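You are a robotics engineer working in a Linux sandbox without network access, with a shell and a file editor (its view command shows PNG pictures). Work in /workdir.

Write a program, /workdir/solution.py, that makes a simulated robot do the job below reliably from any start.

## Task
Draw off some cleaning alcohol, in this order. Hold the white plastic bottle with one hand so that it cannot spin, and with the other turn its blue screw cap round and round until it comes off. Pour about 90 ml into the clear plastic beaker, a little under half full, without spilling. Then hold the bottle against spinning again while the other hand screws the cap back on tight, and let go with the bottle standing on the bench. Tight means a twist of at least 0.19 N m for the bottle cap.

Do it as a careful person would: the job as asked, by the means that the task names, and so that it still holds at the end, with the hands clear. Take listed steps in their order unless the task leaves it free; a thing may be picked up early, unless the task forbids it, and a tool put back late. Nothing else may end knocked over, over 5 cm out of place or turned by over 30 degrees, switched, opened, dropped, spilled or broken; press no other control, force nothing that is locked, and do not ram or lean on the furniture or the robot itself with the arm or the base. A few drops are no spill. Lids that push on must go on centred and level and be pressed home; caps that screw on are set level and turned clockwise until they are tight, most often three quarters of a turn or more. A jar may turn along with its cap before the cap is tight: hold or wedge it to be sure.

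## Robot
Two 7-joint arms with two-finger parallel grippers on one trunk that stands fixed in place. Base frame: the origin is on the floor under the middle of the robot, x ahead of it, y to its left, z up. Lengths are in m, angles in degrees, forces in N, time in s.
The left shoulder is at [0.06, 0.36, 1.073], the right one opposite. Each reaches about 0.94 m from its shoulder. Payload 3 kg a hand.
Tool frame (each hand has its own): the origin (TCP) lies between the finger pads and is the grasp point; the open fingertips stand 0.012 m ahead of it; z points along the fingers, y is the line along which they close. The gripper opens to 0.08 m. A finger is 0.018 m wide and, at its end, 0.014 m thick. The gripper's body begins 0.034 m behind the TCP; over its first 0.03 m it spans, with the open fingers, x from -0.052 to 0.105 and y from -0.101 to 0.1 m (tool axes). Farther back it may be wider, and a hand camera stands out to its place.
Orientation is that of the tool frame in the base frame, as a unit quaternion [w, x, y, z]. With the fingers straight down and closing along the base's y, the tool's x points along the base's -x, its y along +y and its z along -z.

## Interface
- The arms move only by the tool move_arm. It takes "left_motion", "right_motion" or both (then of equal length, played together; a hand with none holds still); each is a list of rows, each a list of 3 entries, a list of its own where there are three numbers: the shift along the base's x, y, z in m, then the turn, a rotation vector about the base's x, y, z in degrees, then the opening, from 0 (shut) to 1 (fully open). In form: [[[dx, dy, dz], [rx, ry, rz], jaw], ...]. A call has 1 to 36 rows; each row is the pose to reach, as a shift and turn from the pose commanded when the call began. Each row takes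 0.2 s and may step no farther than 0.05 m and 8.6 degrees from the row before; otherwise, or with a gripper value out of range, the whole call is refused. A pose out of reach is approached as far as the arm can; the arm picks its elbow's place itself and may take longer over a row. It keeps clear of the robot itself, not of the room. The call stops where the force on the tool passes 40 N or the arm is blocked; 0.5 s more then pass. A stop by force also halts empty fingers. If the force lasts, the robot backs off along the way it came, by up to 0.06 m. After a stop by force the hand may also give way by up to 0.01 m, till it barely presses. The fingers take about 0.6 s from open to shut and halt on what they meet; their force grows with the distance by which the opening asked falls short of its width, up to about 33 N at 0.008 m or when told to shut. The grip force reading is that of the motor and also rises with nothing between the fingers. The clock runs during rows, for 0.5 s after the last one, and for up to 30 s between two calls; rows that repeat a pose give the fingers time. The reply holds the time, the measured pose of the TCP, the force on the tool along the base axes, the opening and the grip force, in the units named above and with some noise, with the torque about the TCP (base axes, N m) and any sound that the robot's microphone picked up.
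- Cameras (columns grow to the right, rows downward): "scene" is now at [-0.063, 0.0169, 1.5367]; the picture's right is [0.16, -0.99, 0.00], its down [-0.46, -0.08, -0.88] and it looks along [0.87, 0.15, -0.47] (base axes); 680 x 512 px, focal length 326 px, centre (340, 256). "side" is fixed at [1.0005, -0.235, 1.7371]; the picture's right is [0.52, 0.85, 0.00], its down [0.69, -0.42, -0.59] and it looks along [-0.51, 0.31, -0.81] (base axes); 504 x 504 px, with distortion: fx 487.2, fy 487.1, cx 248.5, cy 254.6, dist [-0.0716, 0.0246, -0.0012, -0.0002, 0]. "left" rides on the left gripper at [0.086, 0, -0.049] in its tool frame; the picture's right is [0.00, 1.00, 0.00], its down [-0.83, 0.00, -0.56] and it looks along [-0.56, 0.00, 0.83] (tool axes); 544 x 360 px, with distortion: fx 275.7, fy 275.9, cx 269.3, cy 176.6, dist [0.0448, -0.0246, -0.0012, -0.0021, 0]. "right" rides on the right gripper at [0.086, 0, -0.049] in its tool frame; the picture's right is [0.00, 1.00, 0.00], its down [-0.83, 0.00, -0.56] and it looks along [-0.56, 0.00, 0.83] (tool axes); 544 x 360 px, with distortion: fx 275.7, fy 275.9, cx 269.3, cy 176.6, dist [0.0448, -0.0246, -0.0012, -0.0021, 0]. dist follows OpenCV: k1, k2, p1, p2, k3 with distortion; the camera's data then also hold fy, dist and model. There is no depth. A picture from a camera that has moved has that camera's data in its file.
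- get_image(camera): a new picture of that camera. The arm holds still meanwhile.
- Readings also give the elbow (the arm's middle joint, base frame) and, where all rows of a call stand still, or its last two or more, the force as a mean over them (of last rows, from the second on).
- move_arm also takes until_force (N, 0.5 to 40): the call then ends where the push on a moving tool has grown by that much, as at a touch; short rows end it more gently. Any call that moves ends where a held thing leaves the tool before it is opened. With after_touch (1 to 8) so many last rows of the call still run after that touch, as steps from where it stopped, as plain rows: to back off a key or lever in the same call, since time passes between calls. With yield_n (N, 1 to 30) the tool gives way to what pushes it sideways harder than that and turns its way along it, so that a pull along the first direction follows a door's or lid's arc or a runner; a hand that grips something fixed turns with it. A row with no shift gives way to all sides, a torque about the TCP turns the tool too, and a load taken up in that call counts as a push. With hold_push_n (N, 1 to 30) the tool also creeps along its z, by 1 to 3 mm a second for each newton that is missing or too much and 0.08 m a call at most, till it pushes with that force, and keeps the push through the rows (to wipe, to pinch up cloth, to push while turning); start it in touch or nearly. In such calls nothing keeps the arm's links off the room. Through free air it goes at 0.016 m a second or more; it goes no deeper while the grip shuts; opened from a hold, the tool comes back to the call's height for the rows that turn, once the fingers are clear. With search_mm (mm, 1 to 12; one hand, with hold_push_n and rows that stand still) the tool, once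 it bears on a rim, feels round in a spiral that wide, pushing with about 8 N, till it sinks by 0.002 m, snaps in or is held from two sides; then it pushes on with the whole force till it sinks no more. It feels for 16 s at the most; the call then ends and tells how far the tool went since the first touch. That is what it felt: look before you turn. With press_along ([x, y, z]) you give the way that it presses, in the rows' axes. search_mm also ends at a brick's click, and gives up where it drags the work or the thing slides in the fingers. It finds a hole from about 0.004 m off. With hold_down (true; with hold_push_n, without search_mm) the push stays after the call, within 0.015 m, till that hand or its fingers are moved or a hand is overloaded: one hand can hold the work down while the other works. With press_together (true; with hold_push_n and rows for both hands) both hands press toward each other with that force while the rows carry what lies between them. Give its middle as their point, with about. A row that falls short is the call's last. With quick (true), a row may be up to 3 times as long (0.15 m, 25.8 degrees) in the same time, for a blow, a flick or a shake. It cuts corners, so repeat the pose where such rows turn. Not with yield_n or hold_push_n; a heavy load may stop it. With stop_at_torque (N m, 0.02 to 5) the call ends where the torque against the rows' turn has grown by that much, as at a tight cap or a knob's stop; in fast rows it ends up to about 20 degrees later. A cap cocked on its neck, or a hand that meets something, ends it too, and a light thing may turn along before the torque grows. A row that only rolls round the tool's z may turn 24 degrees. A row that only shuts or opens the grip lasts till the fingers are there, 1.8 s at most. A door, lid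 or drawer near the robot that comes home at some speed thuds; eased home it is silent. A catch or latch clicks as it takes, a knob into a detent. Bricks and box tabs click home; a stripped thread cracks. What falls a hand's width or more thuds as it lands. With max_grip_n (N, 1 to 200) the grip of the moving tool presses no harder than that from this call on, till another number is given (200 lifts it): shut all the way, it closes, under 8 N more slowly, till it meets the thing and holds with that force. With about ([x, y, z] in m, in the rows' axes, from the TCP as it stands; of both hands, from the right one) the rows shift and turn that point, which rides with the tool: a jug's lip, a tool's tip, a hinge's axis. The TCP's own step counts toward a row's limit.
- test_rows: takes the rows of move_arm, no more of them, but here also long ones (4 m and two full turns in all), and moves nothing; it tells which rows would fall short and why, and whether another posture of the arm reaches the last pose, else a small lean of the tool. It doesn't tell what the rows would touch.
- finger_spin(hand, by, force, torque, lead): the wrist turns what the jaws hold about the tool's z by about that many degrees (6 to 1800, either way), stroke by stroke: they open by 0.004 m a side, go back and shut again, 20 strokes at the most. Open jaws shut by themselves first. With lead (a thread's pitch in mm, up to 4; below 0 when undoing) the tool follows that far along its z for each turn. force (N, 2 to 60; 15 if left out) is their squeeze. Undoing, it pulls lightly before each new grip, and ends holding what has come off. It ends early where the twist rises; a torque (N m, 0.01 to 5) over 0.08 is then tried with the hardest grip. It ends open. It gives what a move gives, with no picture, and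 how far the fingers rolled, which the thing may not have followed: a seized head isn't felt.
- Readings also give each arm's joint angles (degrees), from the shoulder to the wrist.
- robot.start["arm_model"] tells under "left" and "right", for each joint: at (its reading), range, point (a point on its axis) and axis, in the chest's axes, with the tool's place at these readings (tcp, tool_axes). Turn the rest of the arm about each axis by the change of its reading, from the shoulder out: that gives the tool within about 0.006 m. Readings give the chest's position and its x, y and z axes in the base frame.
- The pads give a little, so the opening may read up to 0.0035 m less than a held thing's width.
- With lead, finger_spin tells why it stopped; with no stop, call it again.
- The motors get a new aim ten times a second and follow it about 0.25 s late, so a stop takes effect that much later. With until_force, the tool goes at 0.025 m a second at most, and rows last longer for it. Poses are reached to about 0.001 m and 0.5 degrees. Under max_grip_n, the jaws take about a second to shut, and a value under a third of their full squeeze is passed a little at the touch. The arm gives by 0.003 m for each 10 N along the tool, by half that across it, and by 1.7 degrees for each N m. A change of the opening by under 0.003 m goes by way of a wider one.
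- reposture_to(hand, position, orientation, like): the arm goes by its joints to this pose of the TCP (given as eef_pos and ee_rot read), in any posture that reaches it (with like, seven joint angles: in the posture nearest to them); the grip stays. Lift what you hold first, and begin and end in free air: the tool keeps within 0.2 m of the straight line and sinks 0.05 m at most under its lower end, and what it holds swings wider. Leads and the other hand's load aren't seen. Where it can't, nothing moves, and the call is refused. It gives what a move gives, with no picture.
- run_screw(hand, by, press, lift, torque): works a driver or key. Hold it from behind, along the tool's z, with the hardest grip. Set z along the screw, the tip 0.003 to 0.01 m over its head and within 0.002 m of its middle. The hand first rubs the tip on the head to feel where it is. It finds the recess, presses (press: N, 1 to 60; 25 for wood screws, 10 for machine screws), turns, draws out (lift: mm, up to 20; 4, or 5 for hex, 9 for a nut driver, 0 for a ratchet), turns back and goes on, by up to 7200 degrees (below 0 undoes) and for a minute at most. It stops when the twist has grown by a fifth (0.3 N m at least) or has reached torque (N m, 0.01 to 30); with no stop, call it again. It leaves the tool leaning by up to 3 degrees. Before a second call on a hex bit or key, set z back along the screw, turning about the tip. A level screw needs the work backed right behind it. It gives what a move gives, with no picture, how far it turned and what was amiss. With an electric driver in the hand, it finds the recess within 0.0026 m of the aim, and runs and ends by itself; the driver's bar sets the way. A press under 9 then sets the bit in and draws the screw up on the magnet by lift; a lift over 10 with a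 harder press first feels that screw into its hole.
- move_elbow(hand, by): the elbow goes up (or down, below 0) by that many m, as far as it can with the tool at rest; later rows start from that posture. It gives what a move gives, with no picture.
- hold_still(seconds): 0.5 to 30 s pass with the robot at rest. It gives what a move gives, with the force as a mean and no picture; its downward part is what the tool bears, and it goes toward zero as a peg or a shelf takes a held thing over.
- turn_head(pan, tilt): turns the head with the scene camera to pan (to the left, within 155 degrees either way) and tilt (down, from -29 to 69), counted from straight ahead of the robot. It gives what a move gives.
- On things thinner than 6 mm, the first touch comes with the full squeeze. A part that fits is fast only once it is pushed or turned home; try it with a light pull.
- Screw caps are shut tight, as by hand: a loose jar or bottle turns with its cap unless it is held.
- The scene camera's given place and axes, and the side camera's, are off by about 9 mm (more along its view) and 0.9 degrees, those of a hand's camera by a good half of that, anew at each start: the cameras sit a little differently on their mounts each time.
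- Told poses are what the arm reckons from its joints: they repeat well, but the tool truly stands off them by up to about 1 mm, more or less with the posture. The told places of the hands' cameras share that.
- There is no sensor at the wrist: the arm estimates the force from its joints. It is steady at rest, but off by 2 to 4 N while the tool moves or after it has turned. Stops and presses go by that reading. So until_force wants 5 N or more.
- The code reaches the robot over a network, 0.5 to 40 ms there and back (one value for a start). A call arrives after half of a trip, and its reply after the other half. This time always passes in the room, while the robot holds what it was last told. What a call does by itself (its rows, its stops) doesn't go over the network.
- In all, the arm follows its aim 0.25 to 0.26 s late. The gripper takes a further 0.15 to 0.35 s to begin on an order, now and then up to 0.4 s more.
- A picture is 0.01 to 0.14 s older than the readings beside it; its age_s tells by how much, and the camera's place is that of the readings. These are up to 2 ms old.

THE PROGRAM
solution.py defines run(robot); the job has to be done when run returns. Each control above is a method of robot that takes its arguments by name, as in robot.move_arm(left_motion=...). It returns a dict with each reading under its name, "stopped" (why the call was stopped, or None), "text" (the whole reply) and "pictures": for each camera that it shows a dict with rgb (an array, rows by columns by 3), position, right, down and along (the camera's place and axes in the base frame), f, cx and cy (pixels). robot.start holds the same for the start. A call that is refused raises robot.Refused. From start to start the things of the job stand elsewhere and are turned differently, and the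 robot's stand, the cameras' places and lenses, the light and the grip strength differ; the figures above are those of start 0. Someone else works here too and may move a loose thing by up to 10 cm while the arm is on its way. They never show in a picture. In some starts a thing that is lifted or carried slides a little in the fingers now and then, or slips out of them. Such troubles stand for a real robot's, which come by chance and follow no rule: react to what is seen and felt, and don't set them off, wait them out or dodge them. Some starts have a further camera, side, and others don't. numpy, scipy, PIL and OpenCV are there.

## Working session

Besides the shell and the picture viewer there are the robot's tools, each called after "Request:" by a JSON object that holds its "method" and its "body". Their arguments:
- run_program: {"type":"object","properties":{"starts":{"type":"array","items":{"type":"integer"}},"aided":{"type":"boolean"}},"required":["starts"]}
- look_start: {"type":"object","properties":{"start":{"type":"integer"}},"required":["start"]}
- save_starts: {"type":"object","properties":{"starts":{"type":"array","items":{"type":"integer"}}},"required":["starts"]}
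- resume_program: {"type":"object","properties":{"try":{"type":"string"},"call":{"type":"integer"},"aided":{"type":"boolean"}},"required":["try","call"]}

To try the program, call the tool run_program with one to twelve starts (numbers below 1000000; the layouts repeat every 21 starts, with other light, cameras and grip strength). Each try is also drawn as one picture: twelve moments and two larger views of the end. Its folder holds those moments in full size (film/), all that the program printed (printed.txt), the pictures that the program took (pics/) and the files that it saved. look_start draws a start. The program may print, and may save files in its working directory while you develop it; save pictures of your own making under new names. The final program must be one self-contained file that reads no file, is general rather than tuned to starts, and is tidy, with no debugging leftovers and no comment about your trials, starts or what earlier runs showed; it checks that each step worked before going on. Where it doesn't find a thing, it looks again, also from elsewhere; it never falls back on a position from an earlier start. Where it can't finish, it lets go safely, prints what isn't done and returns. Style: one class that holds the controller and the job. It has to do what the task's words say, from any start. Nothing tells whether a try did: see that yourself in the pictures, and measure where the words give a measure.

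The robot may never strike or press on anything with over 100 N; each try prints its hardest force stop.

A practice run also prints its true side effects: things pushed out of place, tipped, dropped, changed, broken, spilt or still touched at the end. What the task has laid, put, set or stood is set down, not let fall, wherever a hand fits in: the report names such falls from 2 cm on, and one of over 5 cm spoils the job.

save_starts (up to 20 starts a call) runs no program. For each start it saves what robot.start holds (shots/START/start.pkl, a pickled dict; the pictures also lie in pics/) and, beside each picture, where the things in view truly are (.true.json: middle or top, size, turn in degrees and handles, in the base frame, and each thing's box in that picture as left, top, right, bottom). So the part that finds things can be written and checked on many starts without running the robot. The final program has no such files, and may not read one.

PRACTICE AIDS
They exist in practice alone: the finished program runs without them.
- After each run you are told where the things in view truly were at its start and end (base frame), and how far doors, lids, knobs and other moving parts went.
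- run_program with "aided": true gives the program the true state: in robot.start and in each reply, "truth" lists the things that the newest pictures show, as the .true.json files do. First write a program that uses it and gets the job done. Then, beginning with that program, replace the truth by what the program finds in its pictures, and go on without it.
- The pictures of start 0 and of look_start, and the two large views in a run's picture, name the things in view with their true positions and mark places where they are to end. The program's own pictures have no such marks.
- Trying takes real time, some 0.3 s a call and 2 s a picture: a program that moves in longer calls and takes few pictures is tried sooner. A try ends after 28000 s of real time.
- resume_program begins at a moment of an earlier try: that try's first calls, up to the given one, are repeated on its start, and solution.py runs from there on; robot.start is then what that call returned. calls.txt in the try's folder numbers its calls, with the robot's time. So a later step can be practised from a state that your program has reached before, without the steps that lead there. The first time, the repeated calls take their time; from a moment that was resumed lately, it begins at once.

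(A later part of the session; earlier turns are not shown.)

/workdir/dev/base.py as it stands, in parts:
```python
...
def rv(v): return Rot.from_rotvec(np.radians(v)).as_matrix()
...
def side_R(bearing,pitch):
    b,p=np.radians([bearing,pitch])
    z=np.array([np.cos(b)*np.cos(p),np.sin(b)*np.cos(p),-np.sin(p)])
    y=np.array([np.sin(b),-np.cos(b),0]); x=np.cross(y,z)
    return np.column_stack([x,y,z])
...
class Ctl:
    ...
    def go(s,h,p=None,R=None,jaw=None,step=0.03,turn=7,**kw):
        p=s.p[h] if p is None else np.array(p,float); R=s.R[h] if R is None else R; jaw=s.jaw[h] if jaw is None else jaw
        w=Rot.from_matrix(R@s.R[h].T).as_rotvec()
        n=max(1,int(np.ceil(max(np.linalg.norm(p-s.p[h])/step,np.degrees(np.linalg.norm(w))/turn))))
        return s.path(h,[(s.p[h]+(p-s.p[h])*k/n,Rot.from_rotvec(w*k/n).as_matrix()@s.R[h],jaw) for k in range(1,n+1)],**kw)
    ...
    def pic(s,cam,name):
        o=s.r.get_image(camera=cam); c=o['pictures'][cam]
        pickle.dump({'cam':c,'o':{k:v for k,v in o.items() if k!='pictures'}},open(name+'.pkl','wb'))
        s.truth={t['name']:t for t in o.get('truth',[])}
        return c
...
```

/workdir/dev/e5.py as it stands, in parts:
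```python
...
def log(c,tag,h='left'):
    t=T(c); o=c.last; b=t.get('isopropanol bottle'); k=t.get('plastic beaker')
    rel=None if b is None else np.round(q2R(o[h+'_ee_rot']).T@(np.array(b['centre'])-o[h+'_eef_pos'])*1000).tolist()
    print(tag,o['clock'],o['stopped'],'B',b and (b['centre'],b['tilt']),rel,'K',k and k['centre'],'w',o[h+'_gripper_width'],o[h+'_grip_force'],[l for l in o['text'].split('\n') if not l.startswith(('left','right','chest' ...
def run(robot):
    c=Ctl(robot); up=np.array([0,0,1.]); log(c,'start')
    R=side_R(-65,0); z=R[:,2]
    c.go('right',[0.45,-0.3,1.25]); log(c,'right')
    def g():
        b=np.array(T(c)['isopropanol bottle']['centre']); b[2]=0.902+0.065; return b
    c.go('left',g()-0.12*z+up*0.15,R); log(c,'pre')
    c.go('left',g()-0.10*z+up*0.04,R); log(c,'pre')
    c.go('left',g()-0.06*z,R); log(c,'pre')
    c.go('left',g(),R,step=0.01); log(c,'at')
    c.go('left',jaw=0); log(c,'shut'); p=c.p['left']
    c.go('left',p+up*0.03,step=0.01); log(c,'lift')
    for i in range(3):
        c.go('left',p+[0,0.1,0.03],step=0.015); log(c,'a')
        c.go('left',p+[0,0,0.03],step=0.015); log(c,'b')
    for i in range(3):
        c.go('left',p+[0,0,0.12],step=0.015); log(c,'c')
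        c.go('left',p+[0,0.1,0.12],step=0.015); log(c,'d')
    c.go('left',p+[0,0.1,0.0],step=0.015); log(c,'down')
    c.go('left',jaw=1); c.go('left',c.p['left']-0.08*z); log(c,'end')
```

Request:
{"method": "resume_program", "body": {"try": "runs/009_start64", "call": 20, "aided": true}}

```text
start 64: the program ran to its end; ended at 43 s after 3 calls; force stops 0; side effects: none; picture: runs/011_start64/film.png
truly, at the start (base frame, m): isopropanol bottle middle [0.637, 0.166, 0.976], turned 14.0 degrees; plastic beaker middle [0.913, -0.151, 0.942], turned 69.0 degrees; bottle cap middle [0.637, 0.166, 1.045], turned 14.0 degrees; parts scale tare button middle [0.662, -0.255, 0.921], slid to -0.0 (shut 0.0, open 0.002); parts scale middle [0.748, -0.2, 0.911], turned -90.0 degrees
truly, at the end (base frame, m): isopropanol bottle middle [0.646, 0.273, 0.976], turned 31.0 degrees; plastic beaker middle [0.913, -0.151, 0.942], turned 69.0 degrees; bottle cap middle [0.646, 0.273, 1.045], turned 31.0 degrees; left rework bench drawer middle [0.746, 0.179, 0.778], slid to 0.0 (shut 0.0, open 0.415); safety goggles middle [0.948, 0.4, 0.939], turned -70.0 degrees; parts scale tare button middle [0.662, -0.255, 0.921], slid to -0.0 (shut 0.0, open 0.002)
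truly, parts that move: parts scale tare button slides from 0 (shut) to 2 (open) mm: -0 at the start, -0 to -0 on the way, -0 at the end; left rework bench drawer slides from 0 (shut) to 415 (open) mm: 0 at the start, 0 to 0 on the way, 0 at the end
s 38.9 [0.638, 0.266, 0.976] 12.0 0 0.0558
open 40.0 [0.648, 0.269, 0.976] 17.0 0 0.0798
wait 41.5 [0.648, 0.269, 0.976] 17.0 0 0.0798
end 42.6 [0.646, 0.273, 0.976] 31.0 0 0.0798
```

```bash
cd /workdir; sed -e "s/c.go('left',jaw=0);/c.go('left',jaw=0,max_grip_n=16);/" -e "s/'head','clock'))\])/'head','clock'))],file=open('log.txt','a'))/" -e "s/b\['tilt'\])/b['tilt'],b['yaw'])/" dev/e5.py > dev/e8.py; cat dev/base.py dev/e8.py > solution.py
```

```text
(no output)
```

Request:
{"method": "run_program", "body": {"starts": [0,21,33,43,64], "aided": true}}

```text
start 0: the program ran to its end; ended at 42 s after 22 calls; force stops 0; side effects: none; picture: runs/012_start0/film.png
truly, at the start (base frame, m): isopropanol bottle middle [0.61, 0.19, 0.976], turned 91.0 degrees; plastic beaker middle [0.827, -0.106, 0.942], turned -100.0 degrees; bottle cap middle [0.61, 0.19, 1.045], turned 91.0 degrees; parts scale tare button middle [0.662, -0.305, 0.921], slid to -0.0 (shut 0.0, open 0.002)
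truly, at the end (base frame, m): isopropanol bottle middle [0.61, 0.291, 0.976], turned 95.0 degrees; plastic beaker middle [0.827, -0.106, 0.942], turned -100.0 degrees; bottle cap middle [0.61, 0.291, 1.045], turned 95.0 degrees; safety goggles middle [0.948, 0.35, 0.939], turned -70.0 degrees; left rework bench drawer middle [0.746, 0.129, 0.778], slid to 0.0 (shut 0.0, open 0.415); parts scale tare button middle [0.662, -0.305, 0.921], slid to -0.0 (shut 0.0, open 0.002); pliers middle [0.873, 0.095, 0.91], turned -60.0 degrees
truly, parts that move: parts scale tare button slides from 0 (shut) to 2 (open) mm: -0 at the start, -0 to -0 on the way, -0 at the end; left rework bench drawer slides from 0 (shut) to 415 (open) mm: 0 at the start, 0 to 0 on the way, 0 at the end

start 21: the program ran to its end; ended at 43 s after 22 calls; force stops 1, the hardest at 40 N; side effects: none; picture: runs/012_start21/film.png
truly, at the start (base frame, m): isopropanol bottle middle [0.61, 0.19, 0.976], turned 91.0 degrees; plastic beaker middle [0.827, -0.106, 0.942], turned -100.0 degrees; bottle cap middle [0.61, 0.19, 1.045], turned 91.0 degrees; parts scale tare button middle [0.662, -0.305, 0.921], slid to -0.0 (shut 0.0, open 0.002); parts scale middle [0.748, -0.25, 0.911], turned -90.0 degrees
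truly, at the end (base frame, m): isopropanol bottle middle [0.615, 0.284, 0.976], turned 100.0 degrees; plastic beaker middle [0.827, -0.106, 0.942], turned -100.0 degrees; bottle cap middle [0.615, 0.284, 1.045], turned 100.0 degrees; safety goggles middle [0.948, 0.35, 0.939], turned -70.0 degrees; left rework bench drawer middle [0.746, 0.129, 0.778], slid to 0.0 (shut 0.0, open 0.415); parts scale tare button middle [0.662, -0.305, 0.921], slid to -0.0 (shut 0.0, open 0.002); pliers middle [0.873, 0.095, 0.91], turned -60.0 degrees
truly, parts that move: parts scale tare button slides from 0 (shut) to 2 (open) mm: -0 at the start, -0 to -0 on the way, -0 at the end; left rework bench drawer slides from 0 (shut) to 415 (open) mm: 0 at the start, 0 to 0 on the way, 0 at the end

start 33: the program ran to its end; ended at 41 s after 22 calls; force stops 0; side effects: none; picture: runs/012_start33/film.png
truly, at the start (base frame, m): isopropanol bottle middle [0.657, 0.022, 0.976], turned -172.0 degrees; plastic beaker middle [0.634, -0.181, 0.942], turned -112.0 degrees; bottle cap middle [0.657, 0.022, 1.045], turned -172.0 degrees; parts scale tare button middle [0.712, -0.305, 0.921], slid to -0.0 (shut 0.0, open 0.002); parts scale middle [0.798, -0.25, 0.911], turned -90.0 degrees; brass spacer middle [0.821, -0.45, 0.906], turned 15.0 degrees; brass spacer middle [0.787, -0.515, 0.906], turned 62.0 degrees
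truly, at the end (base frame, m): isopropanol bottle middle [0.658, 0.121, 0.976], turned -170.0 degrees; plastic beaker middle [0.634, -0.181, 0.942], turned -112.0 degrees; bottle cap middle [0.658, 0.121, 1.045], turned -170.0 degrees; left rework bench drawer middle [0.796, 0.129, 0.778], slid to 0.0 (shut 0.0, open 0.415); pliers middle [0.878, 0.095, 0.91], turned -60.0 degrees; safety goggles middle [0.998, 0.35, 0.939], turned -70.0 degrees; parts scale tare button middle [0.712, -0.305, 0.921], slid to -0.0 (shut 0.0, open 0.002)
truly, parts that move: parts scale tare button slides from 0 (shut) to 2 (open) mm: -0 at the start, -0 to -0 on the way, -0 at the end; left rework bench drawer slides from 0 (shut) to 415 (open) mm: 0 at the start, 0 to 0 on the way, 0 at the end

start 43: the program ran to its end; ended at 44 s after 22 calls; force stops 0; side effects: none; picture: runs/012_start43/film.png
truly, at the start (base frame, m): isopropanol bottle middle [0.637, 0.166, 0.976], turned 14.0 degrees; plastic beaker middle [0.913, -0.151, 0.942], turned 69.0 degrees; bottle cap middle [0.637, 0.166, 1.045], turned 14.0 degrees; parts scale tare button middle [0.662, -0.255, 0.921], slid to -0.0 (shut 0.0, open 0.002); parts scale middle [0.748, -0.2, 0.911], turned -90.0 degrees
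truly, at the end (base frame, m): isopropanol bottle middle [0.647, 0.276, 0.976], turned 38.0 degrees; plastic beaker middle [0.913, -0.151, 0.942], turned 69.0 degrees; bottle cap middle [0.647, 0.276, 1.045], turned 38.0 degrees; left rework bench drawer middle [0.746, 0.179, 0.778], slid to 0.0 (shut 0.0, open 0.415); safety goggles middle [0.948, 0.4, 0.939], turned -70.0 degrees; parts scale tare button middle [0.662, -0.255, 0.921], slid to -0.0 (shut 0.0, open 0.002)
truly, parts that move: parts scale tare button slides from 0 (shut) to 2 (open) mm: -0 at the start, -0 to -0 on the way, -0 at the end; left rework bench drawer slides from 0 (shut) to 415 (open) mm: 0 at the start, 0 to 0 on the way, 0 at the end

start 64: the program ran to its end; ended at 42 s after 22 calls; force stops 0; side effects: none; picture: runs/012_start64/film.png
truly, at the start (base frame, m): isopropanol bottle middle [0.637, 0.166, 0.976], turned 14.0 degrees; plastic beaker middle [0.913, -0.151, 0.942], turned 69.0 degrees; bottle cap middle [0.637, 0.166, 1.045], turned 14.0 degrees; parts scale tare button middle [0.662, -0.255, 0.921], slid to -0.0 (shut 0.0, open 0.002); parts scale middle [0.748, -0.2, 0.911], turned -90.0 degrees
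truly, at the end (base frame, m): isopropanol bottle middle [0.637, 0.265, 0.976], turned 10.0 degrees; plastic beaker middle [0.913, -0.151, 0.942], turned 69.0 degrees; bottle cap middle [0.637, 0.265, 1.045], turned 10.0 degrees; left rework bench drawer middle [0.746, 0.179, 0.778], slid to 0.0 (shut 0.0, open 0.415); safety goggles middle [0.948, 0.4, 0.939], turned -70.0 degrees; parts scale tare button middle [0.662, -0.255, 0.921], slid to -0.0 (shut 0.0, open 0.002)
truly, parts that move: parts scale tare button slides from 0 (shut) to 2 (open) mm: -0 at the start, -0 to -0 on the way, -0 at the end; left rework bench drawer slides from 0 (shut) to 415 (open) mm: 0 at the start, 0 to 0 on the way, 0 at the end
```

```bash
cd /workdir; for d in runs/012*; do echo $d; sed -n '7,9p;14p;20,22p' $d/log.txt | sed 's/K \[[^]]*\]//' | cut -c1-130; done
```

```text
runs/012_start0
shut 12.6 None B ([0.61, 0.19, 0.976], 0, 91.0) [9.0, -0.0, -0.0]  w 0.057 16.5 []
lift 13.9 None B ([0.61, 0.19, 1.006], 0, 91.0) [9.0, -0.0, -0.0]  w 0.057 16.6 []
a 15.8 None B ([0.61, 0.291, 1.006], 0, 91.0) [9.0, 0.0, -0.0]  w 0.057 16.8 []
b 25.5 None B ([0.61, 0.19, 1.006], 0, 92.0) [9.0, 0.0, -0.0]  w 0.057 17.2 []
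d 37.0 None B ([0.61, 0.29, 1.095], 0, 95.0) [8.0, 0.0, 0.0]  w 0.0566 15.5 []
down 39.3 None B ([0.61, 0.291, 0.976], 0, 95.0) [8.0, 0.0, -1.0]  w 0.0566 15.2 []
end 41.5 None B ([0.61, 0.291, 0.976], 0, 95.0) [9.0, -0.0, 79.0]  w 0.0796 0.0 []
runs/012_start21
shut 12.9 None B ([0.61, 0.19, 0.976], 0, 91.0) [9.0, -0.0, 0.0]  w 0.057 15.9 []
lift 14.3 None B ([0.61, 0.19, 1.007], 0, 92.0) [10.0, 0.0, 0.0]  w 0.057 16.1 []
a 16.8 None B ([0.616, 0.275, 0.979], 18, 96.0) [-18.0, 1.0, 16.0]  w 0.0563 16.6 []
b 26.5 None B ([0.614, 0.18, 0.976], 0, 100.0) [-21.0, 1.0, 11.0]  w 0.0557 14.9 []
d 38.8 None B ([0.615, 0.281, 1.056], 2, 100.0) [-31.0, -0.0, 11.0]  w 0.0557 18.3 []
down 41.1 stopped in row 9 (left hand): the force on the tool passed its limit at 40 N (the readings are from after the stop); the
end 43.4 None B ([0.615, 0.284, 0.976], 0, 100.0) [-19.0, -1.0, 87.0]  w 0.0797 0.1 ['stops so far: 1, the hardest at 40 N']
runs/012_start33
shut 12.5 None B ([0.657, 0.022, 0.976], 0, -172.0) [10.0, -0.0, 0.0]  w 0.0562 14.9 []
lift 13.8 None B ([0.657, 0.022, 1.006], 0, -172.0) [9.0, -0.0, 0.0]  w 0.0562 14.8 []
a 15.8 None B ([0.657, 0.121, 1.006], 0, -172.0) [9.0, -0.0, 1.0]  w 0.0562 15.0 []
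b 25.3 None B ([0.657, 0.022, 1.006], 0, -172.0) [10.0, -0.0, 1.0]  w 0.0562 14.6 []
d 36.8 None B ([0.657, 0.121, 1.096], 0, -170.0) [9.0, 0.0, 1.0]  w 0.0557 14.7 []
down 39.1 None B ([0.658, 0.121, 0.977], 0, -170.0) [10.0, -0.0, 2.0]  w 0.0557 14.6 []
end 41.4 None B ([0.658, 0.121, 0.976], 0, -170.0) [9.0, -1.0, 81.0]  w 0.0798 0.1 []
runs/012_start43
shut 12.8 None B ([0.638, 0.166, 0.976], 1, 13.0) [9.0, -1.0, 1.0]  w 0.0562 15.0 []
lift 14.2 None B ([0.638, 0.166, 1.006], 1, 13.0) [9.0, -1.0, 0.0]  w 0.0562 15.1 []
a 16.1 None B ([0.638, 0.267, 1.006], 1, 13.0) [9.0, -1.0, -0.0]  w 0.0562 14.5 []
b 25.7 None B ([0.638, 0.167, 1.006], 1, 13.0) [10.0, -1.0, -0.0]  w 0.0562 14.5 []
d 38.1 None B ([0.638, 0.267, 1.097], 0, 13.0) [10.0, -1.0, -1.0]  w 0.0562 14.9 []
down 40.5 None B ([0.638, 0.266, 0.977], 0, 13.0) [10.0, -1.0, -0.0]  w 0.0562 14.2 []
end 43.7 None B ([0.647, 0.276, 0.976], 0, 38.0) [9.0, -13.0, 75.0]  w 0.0802 0.1 []
runs/012_start64
shut 12.9 None B ([0.637, 0.166, 0.976], 0, 14.0) [9.0, 0.0, -0.0]  w 0.0563 14.1 []
lift 14.2 None B ([0.637, 0.166, 1.006], 0, 14.0) [9.0, 0.0, 0.0]  w 0.0563 14.2 []
a 16.1 None B ([0.637, 0.266, 1.006], 0, 14.0) [9.0, 0.0, 0.0]  w 0.0563 14.8 []
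b 26.2 None B ([0.637, 0.165, 1.006], 0, 10.0) [9.0, 1.0, 1.0]  w 0.0557 15.3 []
d 37.7 None B ([0.638, 0.265, 1.097], 0, 10.0) [10.0, -0.0, 1.0]  w 0.0557 15.4 []
down 40.0 None B ([0.637, 0.265, 0.976], 0, 10.0) [9.0, 0.0, 1.0]  w 0.0557 14.6 []
end 42.5 None B ([0.637, 0.265, 0.976], 0, 10.0) [9.0, 0.0, 81.0]  w 0.0797 0.0 []
```

```bash
cd /workdir; cat > dev/e7.py <<'E'
def run(robot):
    c=Ctl(robot)
    def log(tag):
        o=c.last; b=[t for t in o['truth'] if t['name']=='isopropanol bottle'][0]; R=c.R['left']
        print(tag,o['clock'],np.round(R.T@(np.array(b['centre'])-p0)*1000),b['yaw'],b['tilt'],o['left_gripper_width'],o['left_grip_force'],np.round(R.T@o['left_contact_force'],1))
    p0=c.p['left'].copy()
    log('s'); c.pic('left','a')
    for w in (0.060,0.064,0.068,0.072,0.076,0.08):
        c.go('left',jaw=w/0.08); log('open')
    c.pic('left','b')
    for i in range(8):
        c.go('left',c.p['left']-0.004*c.R['left'][:,2]); log('back')
        if i in(1,7): c.pic('left','c%d'%i)
E
cat dev/base.py dev/e7.py > solution.py
```

```text
(no output)
```

Request:
{"method": "resume_program", "body": {"try": "runs/012_start43", "call": 20, "aided": true}}

```text
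start 43: the program ran to its end; ended at 55 s after 18 calls; force stops 0; side effects: none; picture: runs/013_start43/film.png
truly, at the start (base frame, m): isopropanol bottle middle [0.637, 0.166, 0.976], turned 14.0 degrees; plastic beaker middle [0.913, -0.151, 0.942], turned 69.0 degrees; bottle cap middle [0.637, 0.166, 1.045], turned 14.0 degrees; parts scale tare button middle [0.662, -0.255, 0.921], slid to -0.0 (shut 0.0, open 0.002); parts scale middle [0.748, -0.2, 0.911], turned -90.0 degrees
truly, at the end (base frame, m): isopropanol bottle middle [0.64, 0.266, 0.976], turned 13.0 degrees; plastic beaker middle [0.913, -0.151, 0.942], turned 69.0 degrees; bottle cap middle [0.64, 0.266, 1.045], turned 13.0 degrees; left rework bench drawer middle [0.746, 0.179, 0.778], slid to 0.0 (shut 0.0, open 0.415); safety goggles middle [0.948, 0.4, 0.939], turned -70.0 degrees; parts scale tare button middle [0.662, -0.255, 0.921], slid to -0.0 (shut 0.0, open 0.002); pliers middle [1.038, 0.145, 0.91], turned -60.0 degrees
truly, parts that move: parts scale tare button slides from 0 (shut) to 2 (open) mm: -0 at the start, -0 to -0 on the way, -0 at the end; left rework bench drawer slides from 0 (shut) to 415 (open) mm: 0 at the start, 0 to 0 on the way, 0 at the end
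s 40.5 [10. -1. -0.] 13.0 0 0.0562 14.4 [-2.6 -0.9  2.4]
open 42.5 [ 9. -3.  1.] 13.0 0 0.0604 0.0 [-1.2 -0.7  3. ]
open 43.7 [ 9. -3.  1.] 13.0 0 0.0642 0.1 [-1.2 -0.7  3. ]
open 44.9 [ 9. -3.  1.] 13.0 0 0.0684 0.1 [-1.2 -0.6  2.9]
open 46.2 [ 9. -3.  1.] 13.0 0 0.0722 0.1 [-1.4 -0.9  3.1]
open 47.4 [ 9. -3.  1.] 13.0 0 0.0764 0.1 [-1.2 -1.   3. ]
open 48.7 [ 9. -3.  1.] 13.0 0 0.0802 0.0 [-1.4 -1.2  3. ]
back 49.4 [ 9. -3.  1.] 13.0 0 0.0802 0.0 [-1.7 -0.4  4.1]
back 50.1 [ 9. -3.  1.] 13.0 0 0.0802 0.0 [-1.7 -0.5  4.6]
back 50.9 [ 9. -3.  1.] 13.0 0 0.0802 0.1 [-2.3 -0.4  4.7]
back 51.6 [ 9. -3.  1.] 13.0 0 0.0802 0.1 [-2.5  0.2  5.1]
back 52.3 [ 9. -3.  1.] 13.0 0 0.0802 0.0 [-2.1  0.5  4.3]
back 53.1 [ 9. -3.  1.] 13.0 0 0.0802 0.1 [-2.2  0.   3.1]
back 53.8 [ 9. -3.  1.] 13.0 0 0.0802 0.0 [-2.3 -0.8  3.2]
back 54.5 [ 9. -3.  1.] 13.0 0 0.0802 0.1 [-1.4 -0.9  3.2]
```

```bash
cd /workdir; cat > dev/e9.py <<'E'
def run(robot):
    c=Ctl(robot)
    for i,(x,y,z) in enumerate([(0.60,0.22,1.22),(0.52,0.17,1.22),(0.48,0.28,1.25)]):
        for h,s in(('left',1),('right',-1)):
            c.go(h,[x,s*y,z],side_R(-s*15,84)@rv([0,0,180])); c.pic(h,h[0]+str(i))
E
cat dev/base.py dev/e9.py > solution.py; grep -n "" runs/008*/calls.txt | sed -n '150,156p'
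```

```text
150:150 204.3 s get_image
151:151 204.3 s get_image
152:152 204.3 s get_image
153:153 205.1 s move_arm
154:154 205.1 s get_image
155:155 208.6 s hold_still
156:156 208.6 s get_image
```

Request:
{"method": "run_program", "body": {"starts": [3,4,5,6,9,12,15,16,20], "aided": true}}

```text
start 3: the program ran to its end; ended at 9 s after 12 calls; force stops 0; side effects: none; picture: runs/014_start3/film.png
truly, at the start (base frame, m): isopropanol bottle middle [0.799, 0.237, 0.976], turned -3.0 degrees; plastic beaker middle [0.909, -0.097, 0.942], turned 120.0 degrees; parts scale tare button middle [0.712, -0.305, 0.921], slid to -0.0 (shut 0.0, open 0.002); bottle cap middle [0.799, 0.237, 1.045], turned -3.0 degrees; parts scale middle [0.798, -0.25, 0.911], turned -90.0 degrees
truly, at the end (base frame, m): isopropanol bottle middle [0.799, 0.237, 0.976], turned -3.0 degrees; plastic beaker middle [0.909, -0.097, 0.942], turned 120.0 degrees; bottle cap middle [0.799, 0.237, 1.045], turned -3.0 degrees; parts scale tare button middle [0.712, -0.305, 0.921], slid to -0.0 (shut 0.0, open 0.002)
truly, parts that move: parts scale tare button slides from 0 (shut) to 2 (open) mm: -0 at the start, -0 to -0 on the way, -0 at the end

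start 4: the program ran to its end; ended at 9 s after 12 calls; force stops 0; side effects: none; picture: runs/014_start4/film.png
truly, at the start (base frame, m): isopropanol bottle middle [0.764, 0.064, 0.976], turned -169.0 degrees; plastic beaker middle [0.957, 0.177, 0.942], turned 97.0 degrees; bottle cap middle [0.764, 0.064, 1.045], turned -169.0 degrees
truly, at the end (base frame, m): isopropanol bottle middle [0.764, 0.064, 0.976], turned -169.0 degrees; plastic beaker middle [0.957, 0.177, 0.942], turned 97.0 degrees; parts scale tare button middle [0.712, -0.255, 0.921], slid to -0.0 (shut 0.0, open 0.002); bottle cap middle [0.764, 0.064, 1.045], turned -169.0 degrees
truly, parts that move: parts scale tare button slides from 0 (shut) to 2 (open) mm: -0 at the start, -0 to -0 on the way, -0 at the end

start 5: the program ran to its end; ended at 9 s after 12 calls; force stops 0; side effects: none; picture: runs/014_start5/film.png
truly, at the start (base frame, m): isopropanol bottle middle [0.834, 0.127, 0.976], turned -130.0 degrees; plastic beaker middle [0.661, 0.078, 0.942], turned -33.0 degrees; parts scale tare button middle [0.712, -0.305, 0.921], slid to -0.0 (shut 0.0, open 0.002); parts scale middle [0.798, -0.25, 0.911], turned -90.0 degrees; bottle cap middle [0.834, 0.127, 1.045], turned -130.0 degrees
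truly, at the end (base frame, m): isopropanol bottle middle [0.834, 0.127, 0.976], turned -130.0 degrees; plastic beaker middle [0.661, 0.078, 0.942], turned -33.0 degrees; parts scale tare button middle [0.712, -0.305, 0.921], slid to -0.0 (shut 0.0, open 0.002); bottle cap middle [0.834, 0.127, 1.045], turned -130.0 degrees
truly, parts that move: parts scale tare button slides from 0 (shut) to 2 (open) mm: -0 at the start, -0 to -0 on the way, -0 at the end

start 6: the program ran to its end; ended at 9 s after 12 calls; force stops 0; side effects: none; picture: runs/014_start6/film.png
truly, at the start (base frame, m): isopropanol bottle middle [0.669, 0.125, 0.976], turned 94.0 degrees; plastic beaker middle [0.765, 0.079, 0.942], turned -109.0 degrees; bottle cap middle [0.669, 0.125, 1.045], turned 94.0 degrees; parts scale tare button middle [0.712, -0.355, 0.921], slid to -0.0 (shut 0.0, open 0.002); parts scale middle [0.798, -0.3, 0.911], turned -90.0 degrees
truly, at the end (base frame, m): isopropanol bottle middle [0.669, 0.125, 0.976], turned 94.0 degrees; plastic beaker middle [0.765, 0.079, 0.942], turned -109.0 degrees; bottle cap middle [0.669, 0.125, 1.045], turned 94.0 degrees; parts scale tare button middle [0.712, -0.355, 0.921], slid to -0.0 (shut 0.0, open 0.002)
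truly, parts that move: parts scale tare button slides from 0 (shut) to 2 (open) mm: -0 at the start, -0 to -0 on the way, -0 at the end

start 9: the program ran to its end; ended at 9 s after 12 calls; force stops 0; side effects: none; picture: runs/014_start9/film.png
truly, at the start (base frame, m): isopropanol bottle middle [0.78, -0.095, 0.976], turned 65.0 degrees; plastic beaker middle [0.885, -0.022, 0.942], turned 14.0 degrees; bottle cap middle [0.78, -0.095, 1.045], turned 65.0 degrees; parts scale tare button middle [0.712, -0.355, 0.921], slid to -0.0 (shut 0.0, open 0.002)
truly, at the end (base frame, m): isopropanol bottle middle [0.78, -0.095, 0.976], turned 65.0 degrees; plastic beaker middle [0.885, -0.022, 0.942], turned 14.0 degrees; bottle cap middle [0.78, -0.095, 1.045], turned 65.0 degrees; parts scale tare button middle [0.712, -0.355, 0.921], slid to -0.0 (shut 0.0, open 0.002)
truly, parts that move: parts scale tare button slides from 0 (shut) to 2 (open) mm: -0 at the start, -0 to -0 on the way, -0 at the end

start 12: the program ran to its end; ended at 9 s after 12 calls; force stops 0; side effects: none; picture: runs/014_start12/film.png
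truly, at the start (base frame, m): isopropanol bottle middle [0.657, 0.022, 0.976], turned -172.0 degrees; plastic beaker middle [0.634, -0.181, 0.942], turned -112.0 degrees; bottle cap middle [0.657, 0.022, 1.045], turned -172.0 degrees; parts scale tare button middle [0.712, -0.305, 0.921], slid to -0.0 (shut 0.0, open 0.002); parts scale middle [0.798, -0.25, 0.911], turned -90.0 degrees; brass spacer middle [0.821, -0.45, 0.906], turned 15.0 degrees
truly, at the end (base frame, m): isopropanol bottle middle [0.657, 0.022, 0.976], turned -172.0 degrees; plastic beaker middle [0.634, -0.181, 0.942], turned -112.0 degrees; bottle cap middle [0.657, 0.022, 1.045], turned -172.0 degrees; parts scale tare button middle [0.712, -0.305, 0.921], slid to -0.0 (shut 0.0, open 0.002)
truly, parts that move: parts scale tare button slides from 0 (shut) to 2 (open) mm: -0 at the start, -0 to -0 on the way, -0 at the end

start 15: the program ran to its end; ended at 10 s after 12 calls; force stops 0; side effects: none; picture: runs/014_start15/film.png
truly, at the start (base frame, m): isopropanol bottle middle [0.629, 0.296, 0.976], turned -132.0 degrees; plastic beaker middle [0.835, -0.03, 0.942], turned 6.0 degrees; bottle cap middle [0.629, 0.296, 1.045], turned -132.0 degrees; parts scale tare button middle [0.712, -0.255, 0.921], slid to -0.0 (shut 0.0, open 0.002); parts scale middle [0.798, -0.2, 0.911], turned -90.0 degrees
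truly, at the end (base frame, m): isopropanol bottle middle [0.629, 0.296, 0.976], turned -132.0 degrees; plastic beaker middle [0.835, -0.03, 0.942], turned 6.0 degrees; bottle cap middle [0.629, 0.296, 1.045], turned -132.0 degrees; parts scale tare button middle [0.712, -0.255, 0.921], slid to -0.0 (shut 0.0, open 0.002)
truly, parts that move: parts scale tare button slides from 0 (shut) to 2 (open) mm: -0 at the start, -0 to -0 on the way, -0 at the end

start 16: the program ran to its end; ended at 11 s after 12 calls; force stops 0; side effects: none; picture: runs/014_start16/film.png
truly, at the start (base frame, m): isopropanol bottle middle [0.776, -0.051, 0.976], turned -49.0 degrees; plastic beaker middle [0.955, -0.205, 0.942], turned -179.0 degrees; parts scale tare button middle [0.662, -0.305, 0.921], slid to -0.0 (shut 0.0, open 0.002); bottle cap middle [0.776, -0.051, 1.045], turned -49.0 degrees; parts scale middle [0.748, -0.25, 0.911], turned -90.0 degrees; brass spacer middle [0.771, -0.45, 0.906], turned 15.0 degrees; brass spacer middle [0.737, -0.515, 0.906], turned 62.0 degrees
truly, at the end (base frame, m): isopropanol bottle middle [0.776, -0.051, 0.976], turned -49.0 degrees; plastic beaker middle [0.955, -0.205, 0.942], turned -179.0 degrees; parts scale tare button middle [0.662, -0.305, 0.921], slid to -0.0 (shut 0.0, open 0.002); bottle cap middle [0.776, -0.051, 1.045], turned -49.0 degrees; parts scale middle [0.748, -0.25, 0.911], turned -90.0 degrees
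truly, parts that move: parts scale tare button slides from 0 (shut) to 2 (open) mm: -0 at the start, -0 to -0 on the way, -0 at the end

start 20: the program ran to its end; ended at 10 s after 12 calls; force stops 0; side effects: none; picture: runs/014_start20/film.png
truly, at the start (base frame, m): isopropanol bottle middle [0.707, 0.057, 0.976], turned -180.0 degrees; plastic beaker middle [0.828, -0.001, 0.942], turned -85.0 degrees; bottle cap middle [0.707, 0.057, 1.045], turned -180.0 degrees
truly, at the end (base frame, m): isopropanol bottle middle [0.707, 0.057, 0.976], turned -180.0 degrees; plastic beaker middle [0.828, -0.001, 0.942], turned -85.0 degrees; parts scale tare button middle [0.662, -0.255, 0.921], slid to -0.0 (shut 0.0, open 0.002); bottle cap middle [0.707, 0.057, 1.045], turned -180.0 degrees; parts scale middle [0.748, -0.2, 0.911], turned -90.0 degrees
truly, parts that move: parts scale tare button slides from 0 (shut) to 2 (open) mm: -0 at the start, -0 to -0 on the way, -0 at the end
```

```bash
cd /workdir; ls; ls dev; ls runs | tail -50; cat dev/base.py; cat dev/mont.py
```

```text
dev
pics
runs
shots
solution.py
start0
base.py
e1.py
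e2.py
e3.py
e4.py
e5.py
e6.py
e7.py
e8.py
e9.py
fitik.py
m0.png
m1.png
mont.py
summ.py
v.png
003_start0
004_start12
005_start12
006_start12
007_start12
008_start12
009_start0
009_start1
009_start12
009_start21
009_start22
009_start33
009_start42
009_start43
009_start54
009_start63
009_start64
009_start75
010_start9
011_start64
012_start0
012_start21
012_start33
012_start43
012_start64
013_start43
014_start12
014_start15
014_start16
014_start20
014_start3
014_start4
014_start5
014_start6
014_start9
import numpy as np, cv2, json, pickle, time
from scipy.spatial.transform import Rotation as Rot
from PIL import Image
def rv(v): return Rot.from_rotvec(np.radians(v)).as_matrix()
def q2R(q): return Rot.from_quat([q[1],q[2],q[3],q[0]]).as_matrix()
def R2q(R):
    q=Rot.from_matrix(R).as_quat(); return [float(q[3]),float(q[0]),float(q[1]),float(q[2])]
DOWN=np.diag([-1.,1,-1])
def side_R(bearing,pitch):
    b,p=np.radians([bearing,pitch])
    z=np.array([np.cos(b)*np.cos(p),np.sin(b)*np.cos(p),-np.sin(p)])
    y=np.array([np.sin(b),-np.cos(b),0]); x=np.cross(y,z)
    return np.column_stack([x,y,z])
class Arm:
    def __init__(s,start,hand):
        m=start['arm_model'][hand]; c=np.array(start['chest position'])
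        s.q0=np.radians(m['at']); s.lim=np.radians(m['range']); s.pt=np.array(m['point'])+c
        s.ax=np.array(m['axis']); s.ax/=np.linalg.norm(s.ax,axis=1)[:,None]
        s.tcp=np.array(m['tcp'])+c; s.R0=Rot.from_matrix(np.array(m['tool_axes']).T).as_matrix()
        s.K=[np.array([[0,-a[2],a[1]],[a[2],0,-a[0]],[-a[1],a[0],0]]) for a in s.ax]
    def fk(s,q):
        q=np.atleast_2d(q); n=len(q)
        R=np.tile(np.eye(3),(n,1,1)); t=np.zeros((n,3)); P=np.zeros((n,7,3)); A=np.zeros((n,7,3))
        for i in range(7):
            P[:,i]=R@s.pt[i]+t; A[:,i]=R@s.ax[i]
            d=(q[:,i]-s.q0[i])[:,None,None]
            Ri=np.eye(3)+np.sin(d)*s.K[i]+(1-np.cos(d))*(s.K[i]@s.K[i])
            R=R@Ri; t=P[:,i]-R@s.pt[i]
        return R@s.tcp+t,R@s.R0,P,A
    def ik(s,p,R,q,it=60,margin=0.03):
        q=np.atleast_2d(q).copy()
        for _ in range(it):
            pp,RR,P,A=s.fk(q)
            e=np.concatenate([p-pp,0.3*Rot.from_matrix(R@RR.transpose(0,2,1)).as_rotvec()],1)
            J=np.concatenate([np.cross(A,pp[:,None]-P),0.3*A],2).transpose(0,2,1)
            dq=(J.transpose(0,2,1)@np.linalg.solve(J@J.transpose(0,2,1)+1e-4*np.eye(6),e[...,None]))[...,0]
            dq*=np.minimum(1,0.3/np.maximum(np.abs(dq).max(1),1e-9))[:,None]
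            q=np.clip(q+dq,s.lim[:,0]+margin,s.lim[:,1]-margin)
        return q,np.linalg.norm(e,axis=1)
def K_of(c): return np.array([[c['f'],0,c['cx']],[0,c.get('fy',c['f']),c['cy']],[0,0,1.]]),np.array(c.get('dist',np.zeros(5)),float)
def project(c,X):
    M=np.array([c['right'],c['down'],c['along']]); Y=(np.atleast_2d(X)-c['position'])@M.T
    K,d=K_of(c); return cv2.projectPoints(Y,np.zeros(3),np.zeros(3),K,d)[0][:,0]
def rays(c,uv):
    K,d=K_of(c); n=cv2.undistortPoints(np.array(uv,float).reshape(-1,1,2),K,d)[:,0]
    return np.c_[n,np.ones(len(n))]@np.array([c['right'],c['down'],c['along']])
class Ctl:
    def __init__(s,robot):
        s.r=robot; s.last=robot.start; s.n=0
        s.p={};s.R={};s.jaw={}
        for h in('left','right'):
            s.sync(h); s.jaw[h]=1.0 if s.last[h+'_gripper_width']>0.075 else 0.0
        if 'arm_model' in robot.start: s.arm={h:Arm(robot.start,h) for h in('left','right')}
    def sync(s,h):
        s.p[h]=np.array(s.last[h+'_eef_pos']); s.R[h]=q2R(s.last[h+'_ee_rot'])
    def show(s,tag,h):
        o=s.last
        print(tag,'t',o['clock'],'stop',o['stopped'],o[h+'_eef_pos'],'F',o[h+'_contact_force'],'T',o[h+'_wrist_torque'],'w',o[h+'_gripper_width'],o[h+'_grip_force'],'q',o[h+'_joint angles'],{k:v for k,v in o.items() if 'sound' in k or 'mean' in k})
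    def path(s,h,poses,**kw):
        for i in range(0,len(poses),36):
            ch=poses[i:i+36]
            rows=[[(p-s.p[h]).tolist(),np.degrees(Rot.from_matrix(R@s.R[h].T).as_rotvec()).tolist(),float(j)] for p,R,j in ch]
            s.last=s.r.move_arm(**{h+'_motion':rows},**kw)
            s.p[h],s.R[h],s.jaw[h]=ch[-1]
            if s.last['stopped']:
                s.sync(h); break
        return s.last
    def go(s,h,p=None,R=None,jaw=None,step=0.03,turn=7,**kw):
        p=s.p[h] if p is None else np.array(p,float); R=s.R[h] if R is None else R; jaw=s.jaw[h] if jaw is None else jaw
        w=Rot.from_matrix(R@s.R[h].T).as_rotvec()
        n=max(1,int(np.ceil(max(np.linalg.norm(p-s.p[h])/step,np.degrees(np.linalg.norm(w))/turn))))
        return s.path(h,[(s.p[h]+(p-s.p[h])*k/n,Rot.from_rotvec(w*k/n).as_matrix()@s.R[h],jaw) for k in range(1,n+1)],**kw)
    def repost(s,h,p,R,like=None):
        kw={} if like is None else {'like':[float(x) for x in like]}
        s.last=s.r.reposture_to(hand=h,position=[float(x) for x in p],orientation=R2q(R),**kw); s.sync(h); return s.last
    def pic(s,cam,name):
        o=s.r.get_image(camera=cam); c=o['pictures'][cam]
        pickle.dump({'cam':c,'o':{k:v for k,v in o.items() if k!='pictures'}},open(name+'.pkl','wb'))
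        s.truth={t['name']:t for t in o.get('truth',[])}
        return c
CAM=np.array([0.086,0,-0.049])
def look_pose(cam,target,off=0,flip=True):
    v=np.array(target,float)-cam; b=np.degrees(np.arctan2(v[1],v[0])); p=np.degrees(np.arctan2(-v[2],np.hypot(v[0],v[1])))
    R=side_R(b,p+34.25+off)@rv([0,0,180]) if flip else side_R(b,p-34.25-off)
    return cam-R@CAM,R
import sys,pickle,glob
from PIL import Image
d=sorted(glob.glob('/workdir/runs/*'))[-1] if sys.argv[1]=='-' else glob.glob('/workdir/runs/'+sys.argv[1]+'*')[0]
ims=[]
for n in sys.argv[2:]:
    im=Image.fromarray(pickle.load(open(d+'/'+n+'.pkl','rb'))['cam']['rgb'])
    if im.size==(680,512): im=im.crop((204,150,476,330)).resize((544,360),Image.BICUBIC)
    if im.size==(504,504): im=im.crop((0,100,504,460))
    ims.append(im)
nc=3 if len(ims)>4 else 2
W=Image.new('RGB',(544*nc,360*((len(ims)+nc-1)//nc)))
for i,im in enumerate(ims): W.paste(im,((i%nc)*544,(i//nc)*360))
W.save('/workdir/dev/v.png')
```

```bash
cd /workdir; cat solution.py | tail -40; ls runs/014_start3; cat shots/0/pics/*scene*.true.json | head -100
```

```text
        for h in('left','right'):
            s.sync(h); s.jaw[h]=1.0 if s.last[h+'_gripper_width']>0.075 else 0.0
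        if 'arm_model' in robot.start: s.arm={h:Arm(robot.start,h) for h in('left','right')}
    def sync(s,h):
        s.p[h]=np.array(s.last[h+'_eef_pos']); s.R[h]=q2R(s.last[h+'_ee_rot'])
    def show(s,tag,h):
        o=s.last
        print(tag,'t',o['clock'],'stop',o['stopped'],o[h+'_eef_pos'],'F',o[h+'_contact_force'],'T',o[h+'_wrist_torque'],'w',o[h+'_gripper_width'],o[h+'_grip_force'],'q',o[h+'_joint angles'],{k:v for k,v in o.items() if 'sound' in k or 'mean' in k})
    def path(s,h,poses,**kw):
        for i in range(0,len(poses),36):
            ch=poses[i:i+36]
            rows=[[(p-s.p[h]).tolist(),np.degrees(Rot.from_matrix(R@s.R[h].T).as_rotvec()).tolist(),float(j)] for p,R,j in ch]
            s.last=s.r.move_arm(**{h+'_motion':rows},**kw)
            s.p[h],s.R[h],s.jaw[h]=ch[-1]
            if s.last['stopped']:
                s.sync(h); break
        return s.last
    def go(s,h,p=None,R=None,jaw=None,step=0.03,turn=7,**kw):
        p=s.p[h] if p is None else np.array(p,float); R=s.R[h] if R is None else R; jaw=s.jaw[h] if jaw is None else jaw
        w=Rot.from_matrix(R@s.R[h].T).as_rotvec()
        n=max(1,int(np.ceil(max(np.linalg.norm(p-s.p[h])/step,np.degrees(np.linalg.norm(w))/turn))))
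        return s.path(h,[(s.p[h]+(p-s.p[h])*k/n,Rot.from_rotvec(w*k/n).as_matrix()@s.R[h],jaw) for k in range(1,n+1)],**kw)
    def repost(s,h,p,R,like=None):
        kw={} if like is None else {'like':[float(x) for x in like]}
        s.last=s.r.reposture_to(hand=h,position=[float(x) for x in p],orientation=R2q(R),**kw); s.sync(h); return s.last
    def pic(s,cam,name):
        o=s.r.get_image(camera=cam); c=o['pictures'][cam]
        pickle.dump({'cam':c,'o':{k:v for k,v in o.items() if k!='pictures'}},open(name+'.pkl','wb'))
        s.truth={t['name']:t for t in o.get('truth',[])}
        return c
CAM=np.array([0.086,0,-0.049])
def look_pose(cam,target,off=0,flip=True):
    v=np.array(target,float)-cam; b=np.degrees(np.arctan2(v[1],v[0])); p=np.degrees(np.arctan2(-v[2],np.hypot(v[0],v[1])))
    R=side_R(b,p+34.25+off)@rv([0,0,180]) if flip else side_R(b,p-34.25-off)
    return cam-R@CAM,R
def run(robot):
    c=Ctl(robot)
    for i,(x,y,z) in enumerate([(0.60,0.22,1.22),(0.52,0.17,1.22),(0.48,0.28,1.25)]):
        for h,s in(('left',1),('right',-1)):
            c.go(h,[x,s*y,z],side_R(-s*15,84)@rv([0,0,180])); c.pic(h,h[0]+str(i))
calls.txt
film
film.png
l0.pkl
l1.pkl
l2.pkl
pics
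printed.txt
r0.pkl
r1.pkl
r2.pkl
solution.py
{"time_s": 0.0, "things": [{"name": "isopropanol bottle", "centre": [0.61, 0.19, 0.976], "size": [0.058, 0.058, 0.148], "yaw": 91.0, "tilt": 0, "foot_top_z": [0.902, 1.05], "box": [306, 305, 328, 350]}, {"name": "plastic beaker", "centre": [0.827, -0.106, 0.942], "size": [0.064, 0.062, 0.08], "yaw": -100.0, "tilt": 0, "foot_top_z": [0.902, 0.982], "box": [413, 282, 436, 314]}, {"name": "bottle cap", "centre": [0.61, 0.19, 1.045], "size": [0.032, 0.032, 0.016], "yaw": 91.0, "tilt": 0, "foot_top_z": [1.037, 1.053], "box": [310, 296, 322, 308]}, {"name": "parts scale tare button", "centre": [0.662, -0.305, 0.921], "handles": [[0.662, -0.305, 0.923]], "moves": "slides", "axis": [0.0, 0.0, -1.0], "now": -0.0, "shut_open": [0.0, 0.002], "box": [498, 344, 505, 350]}]}
```

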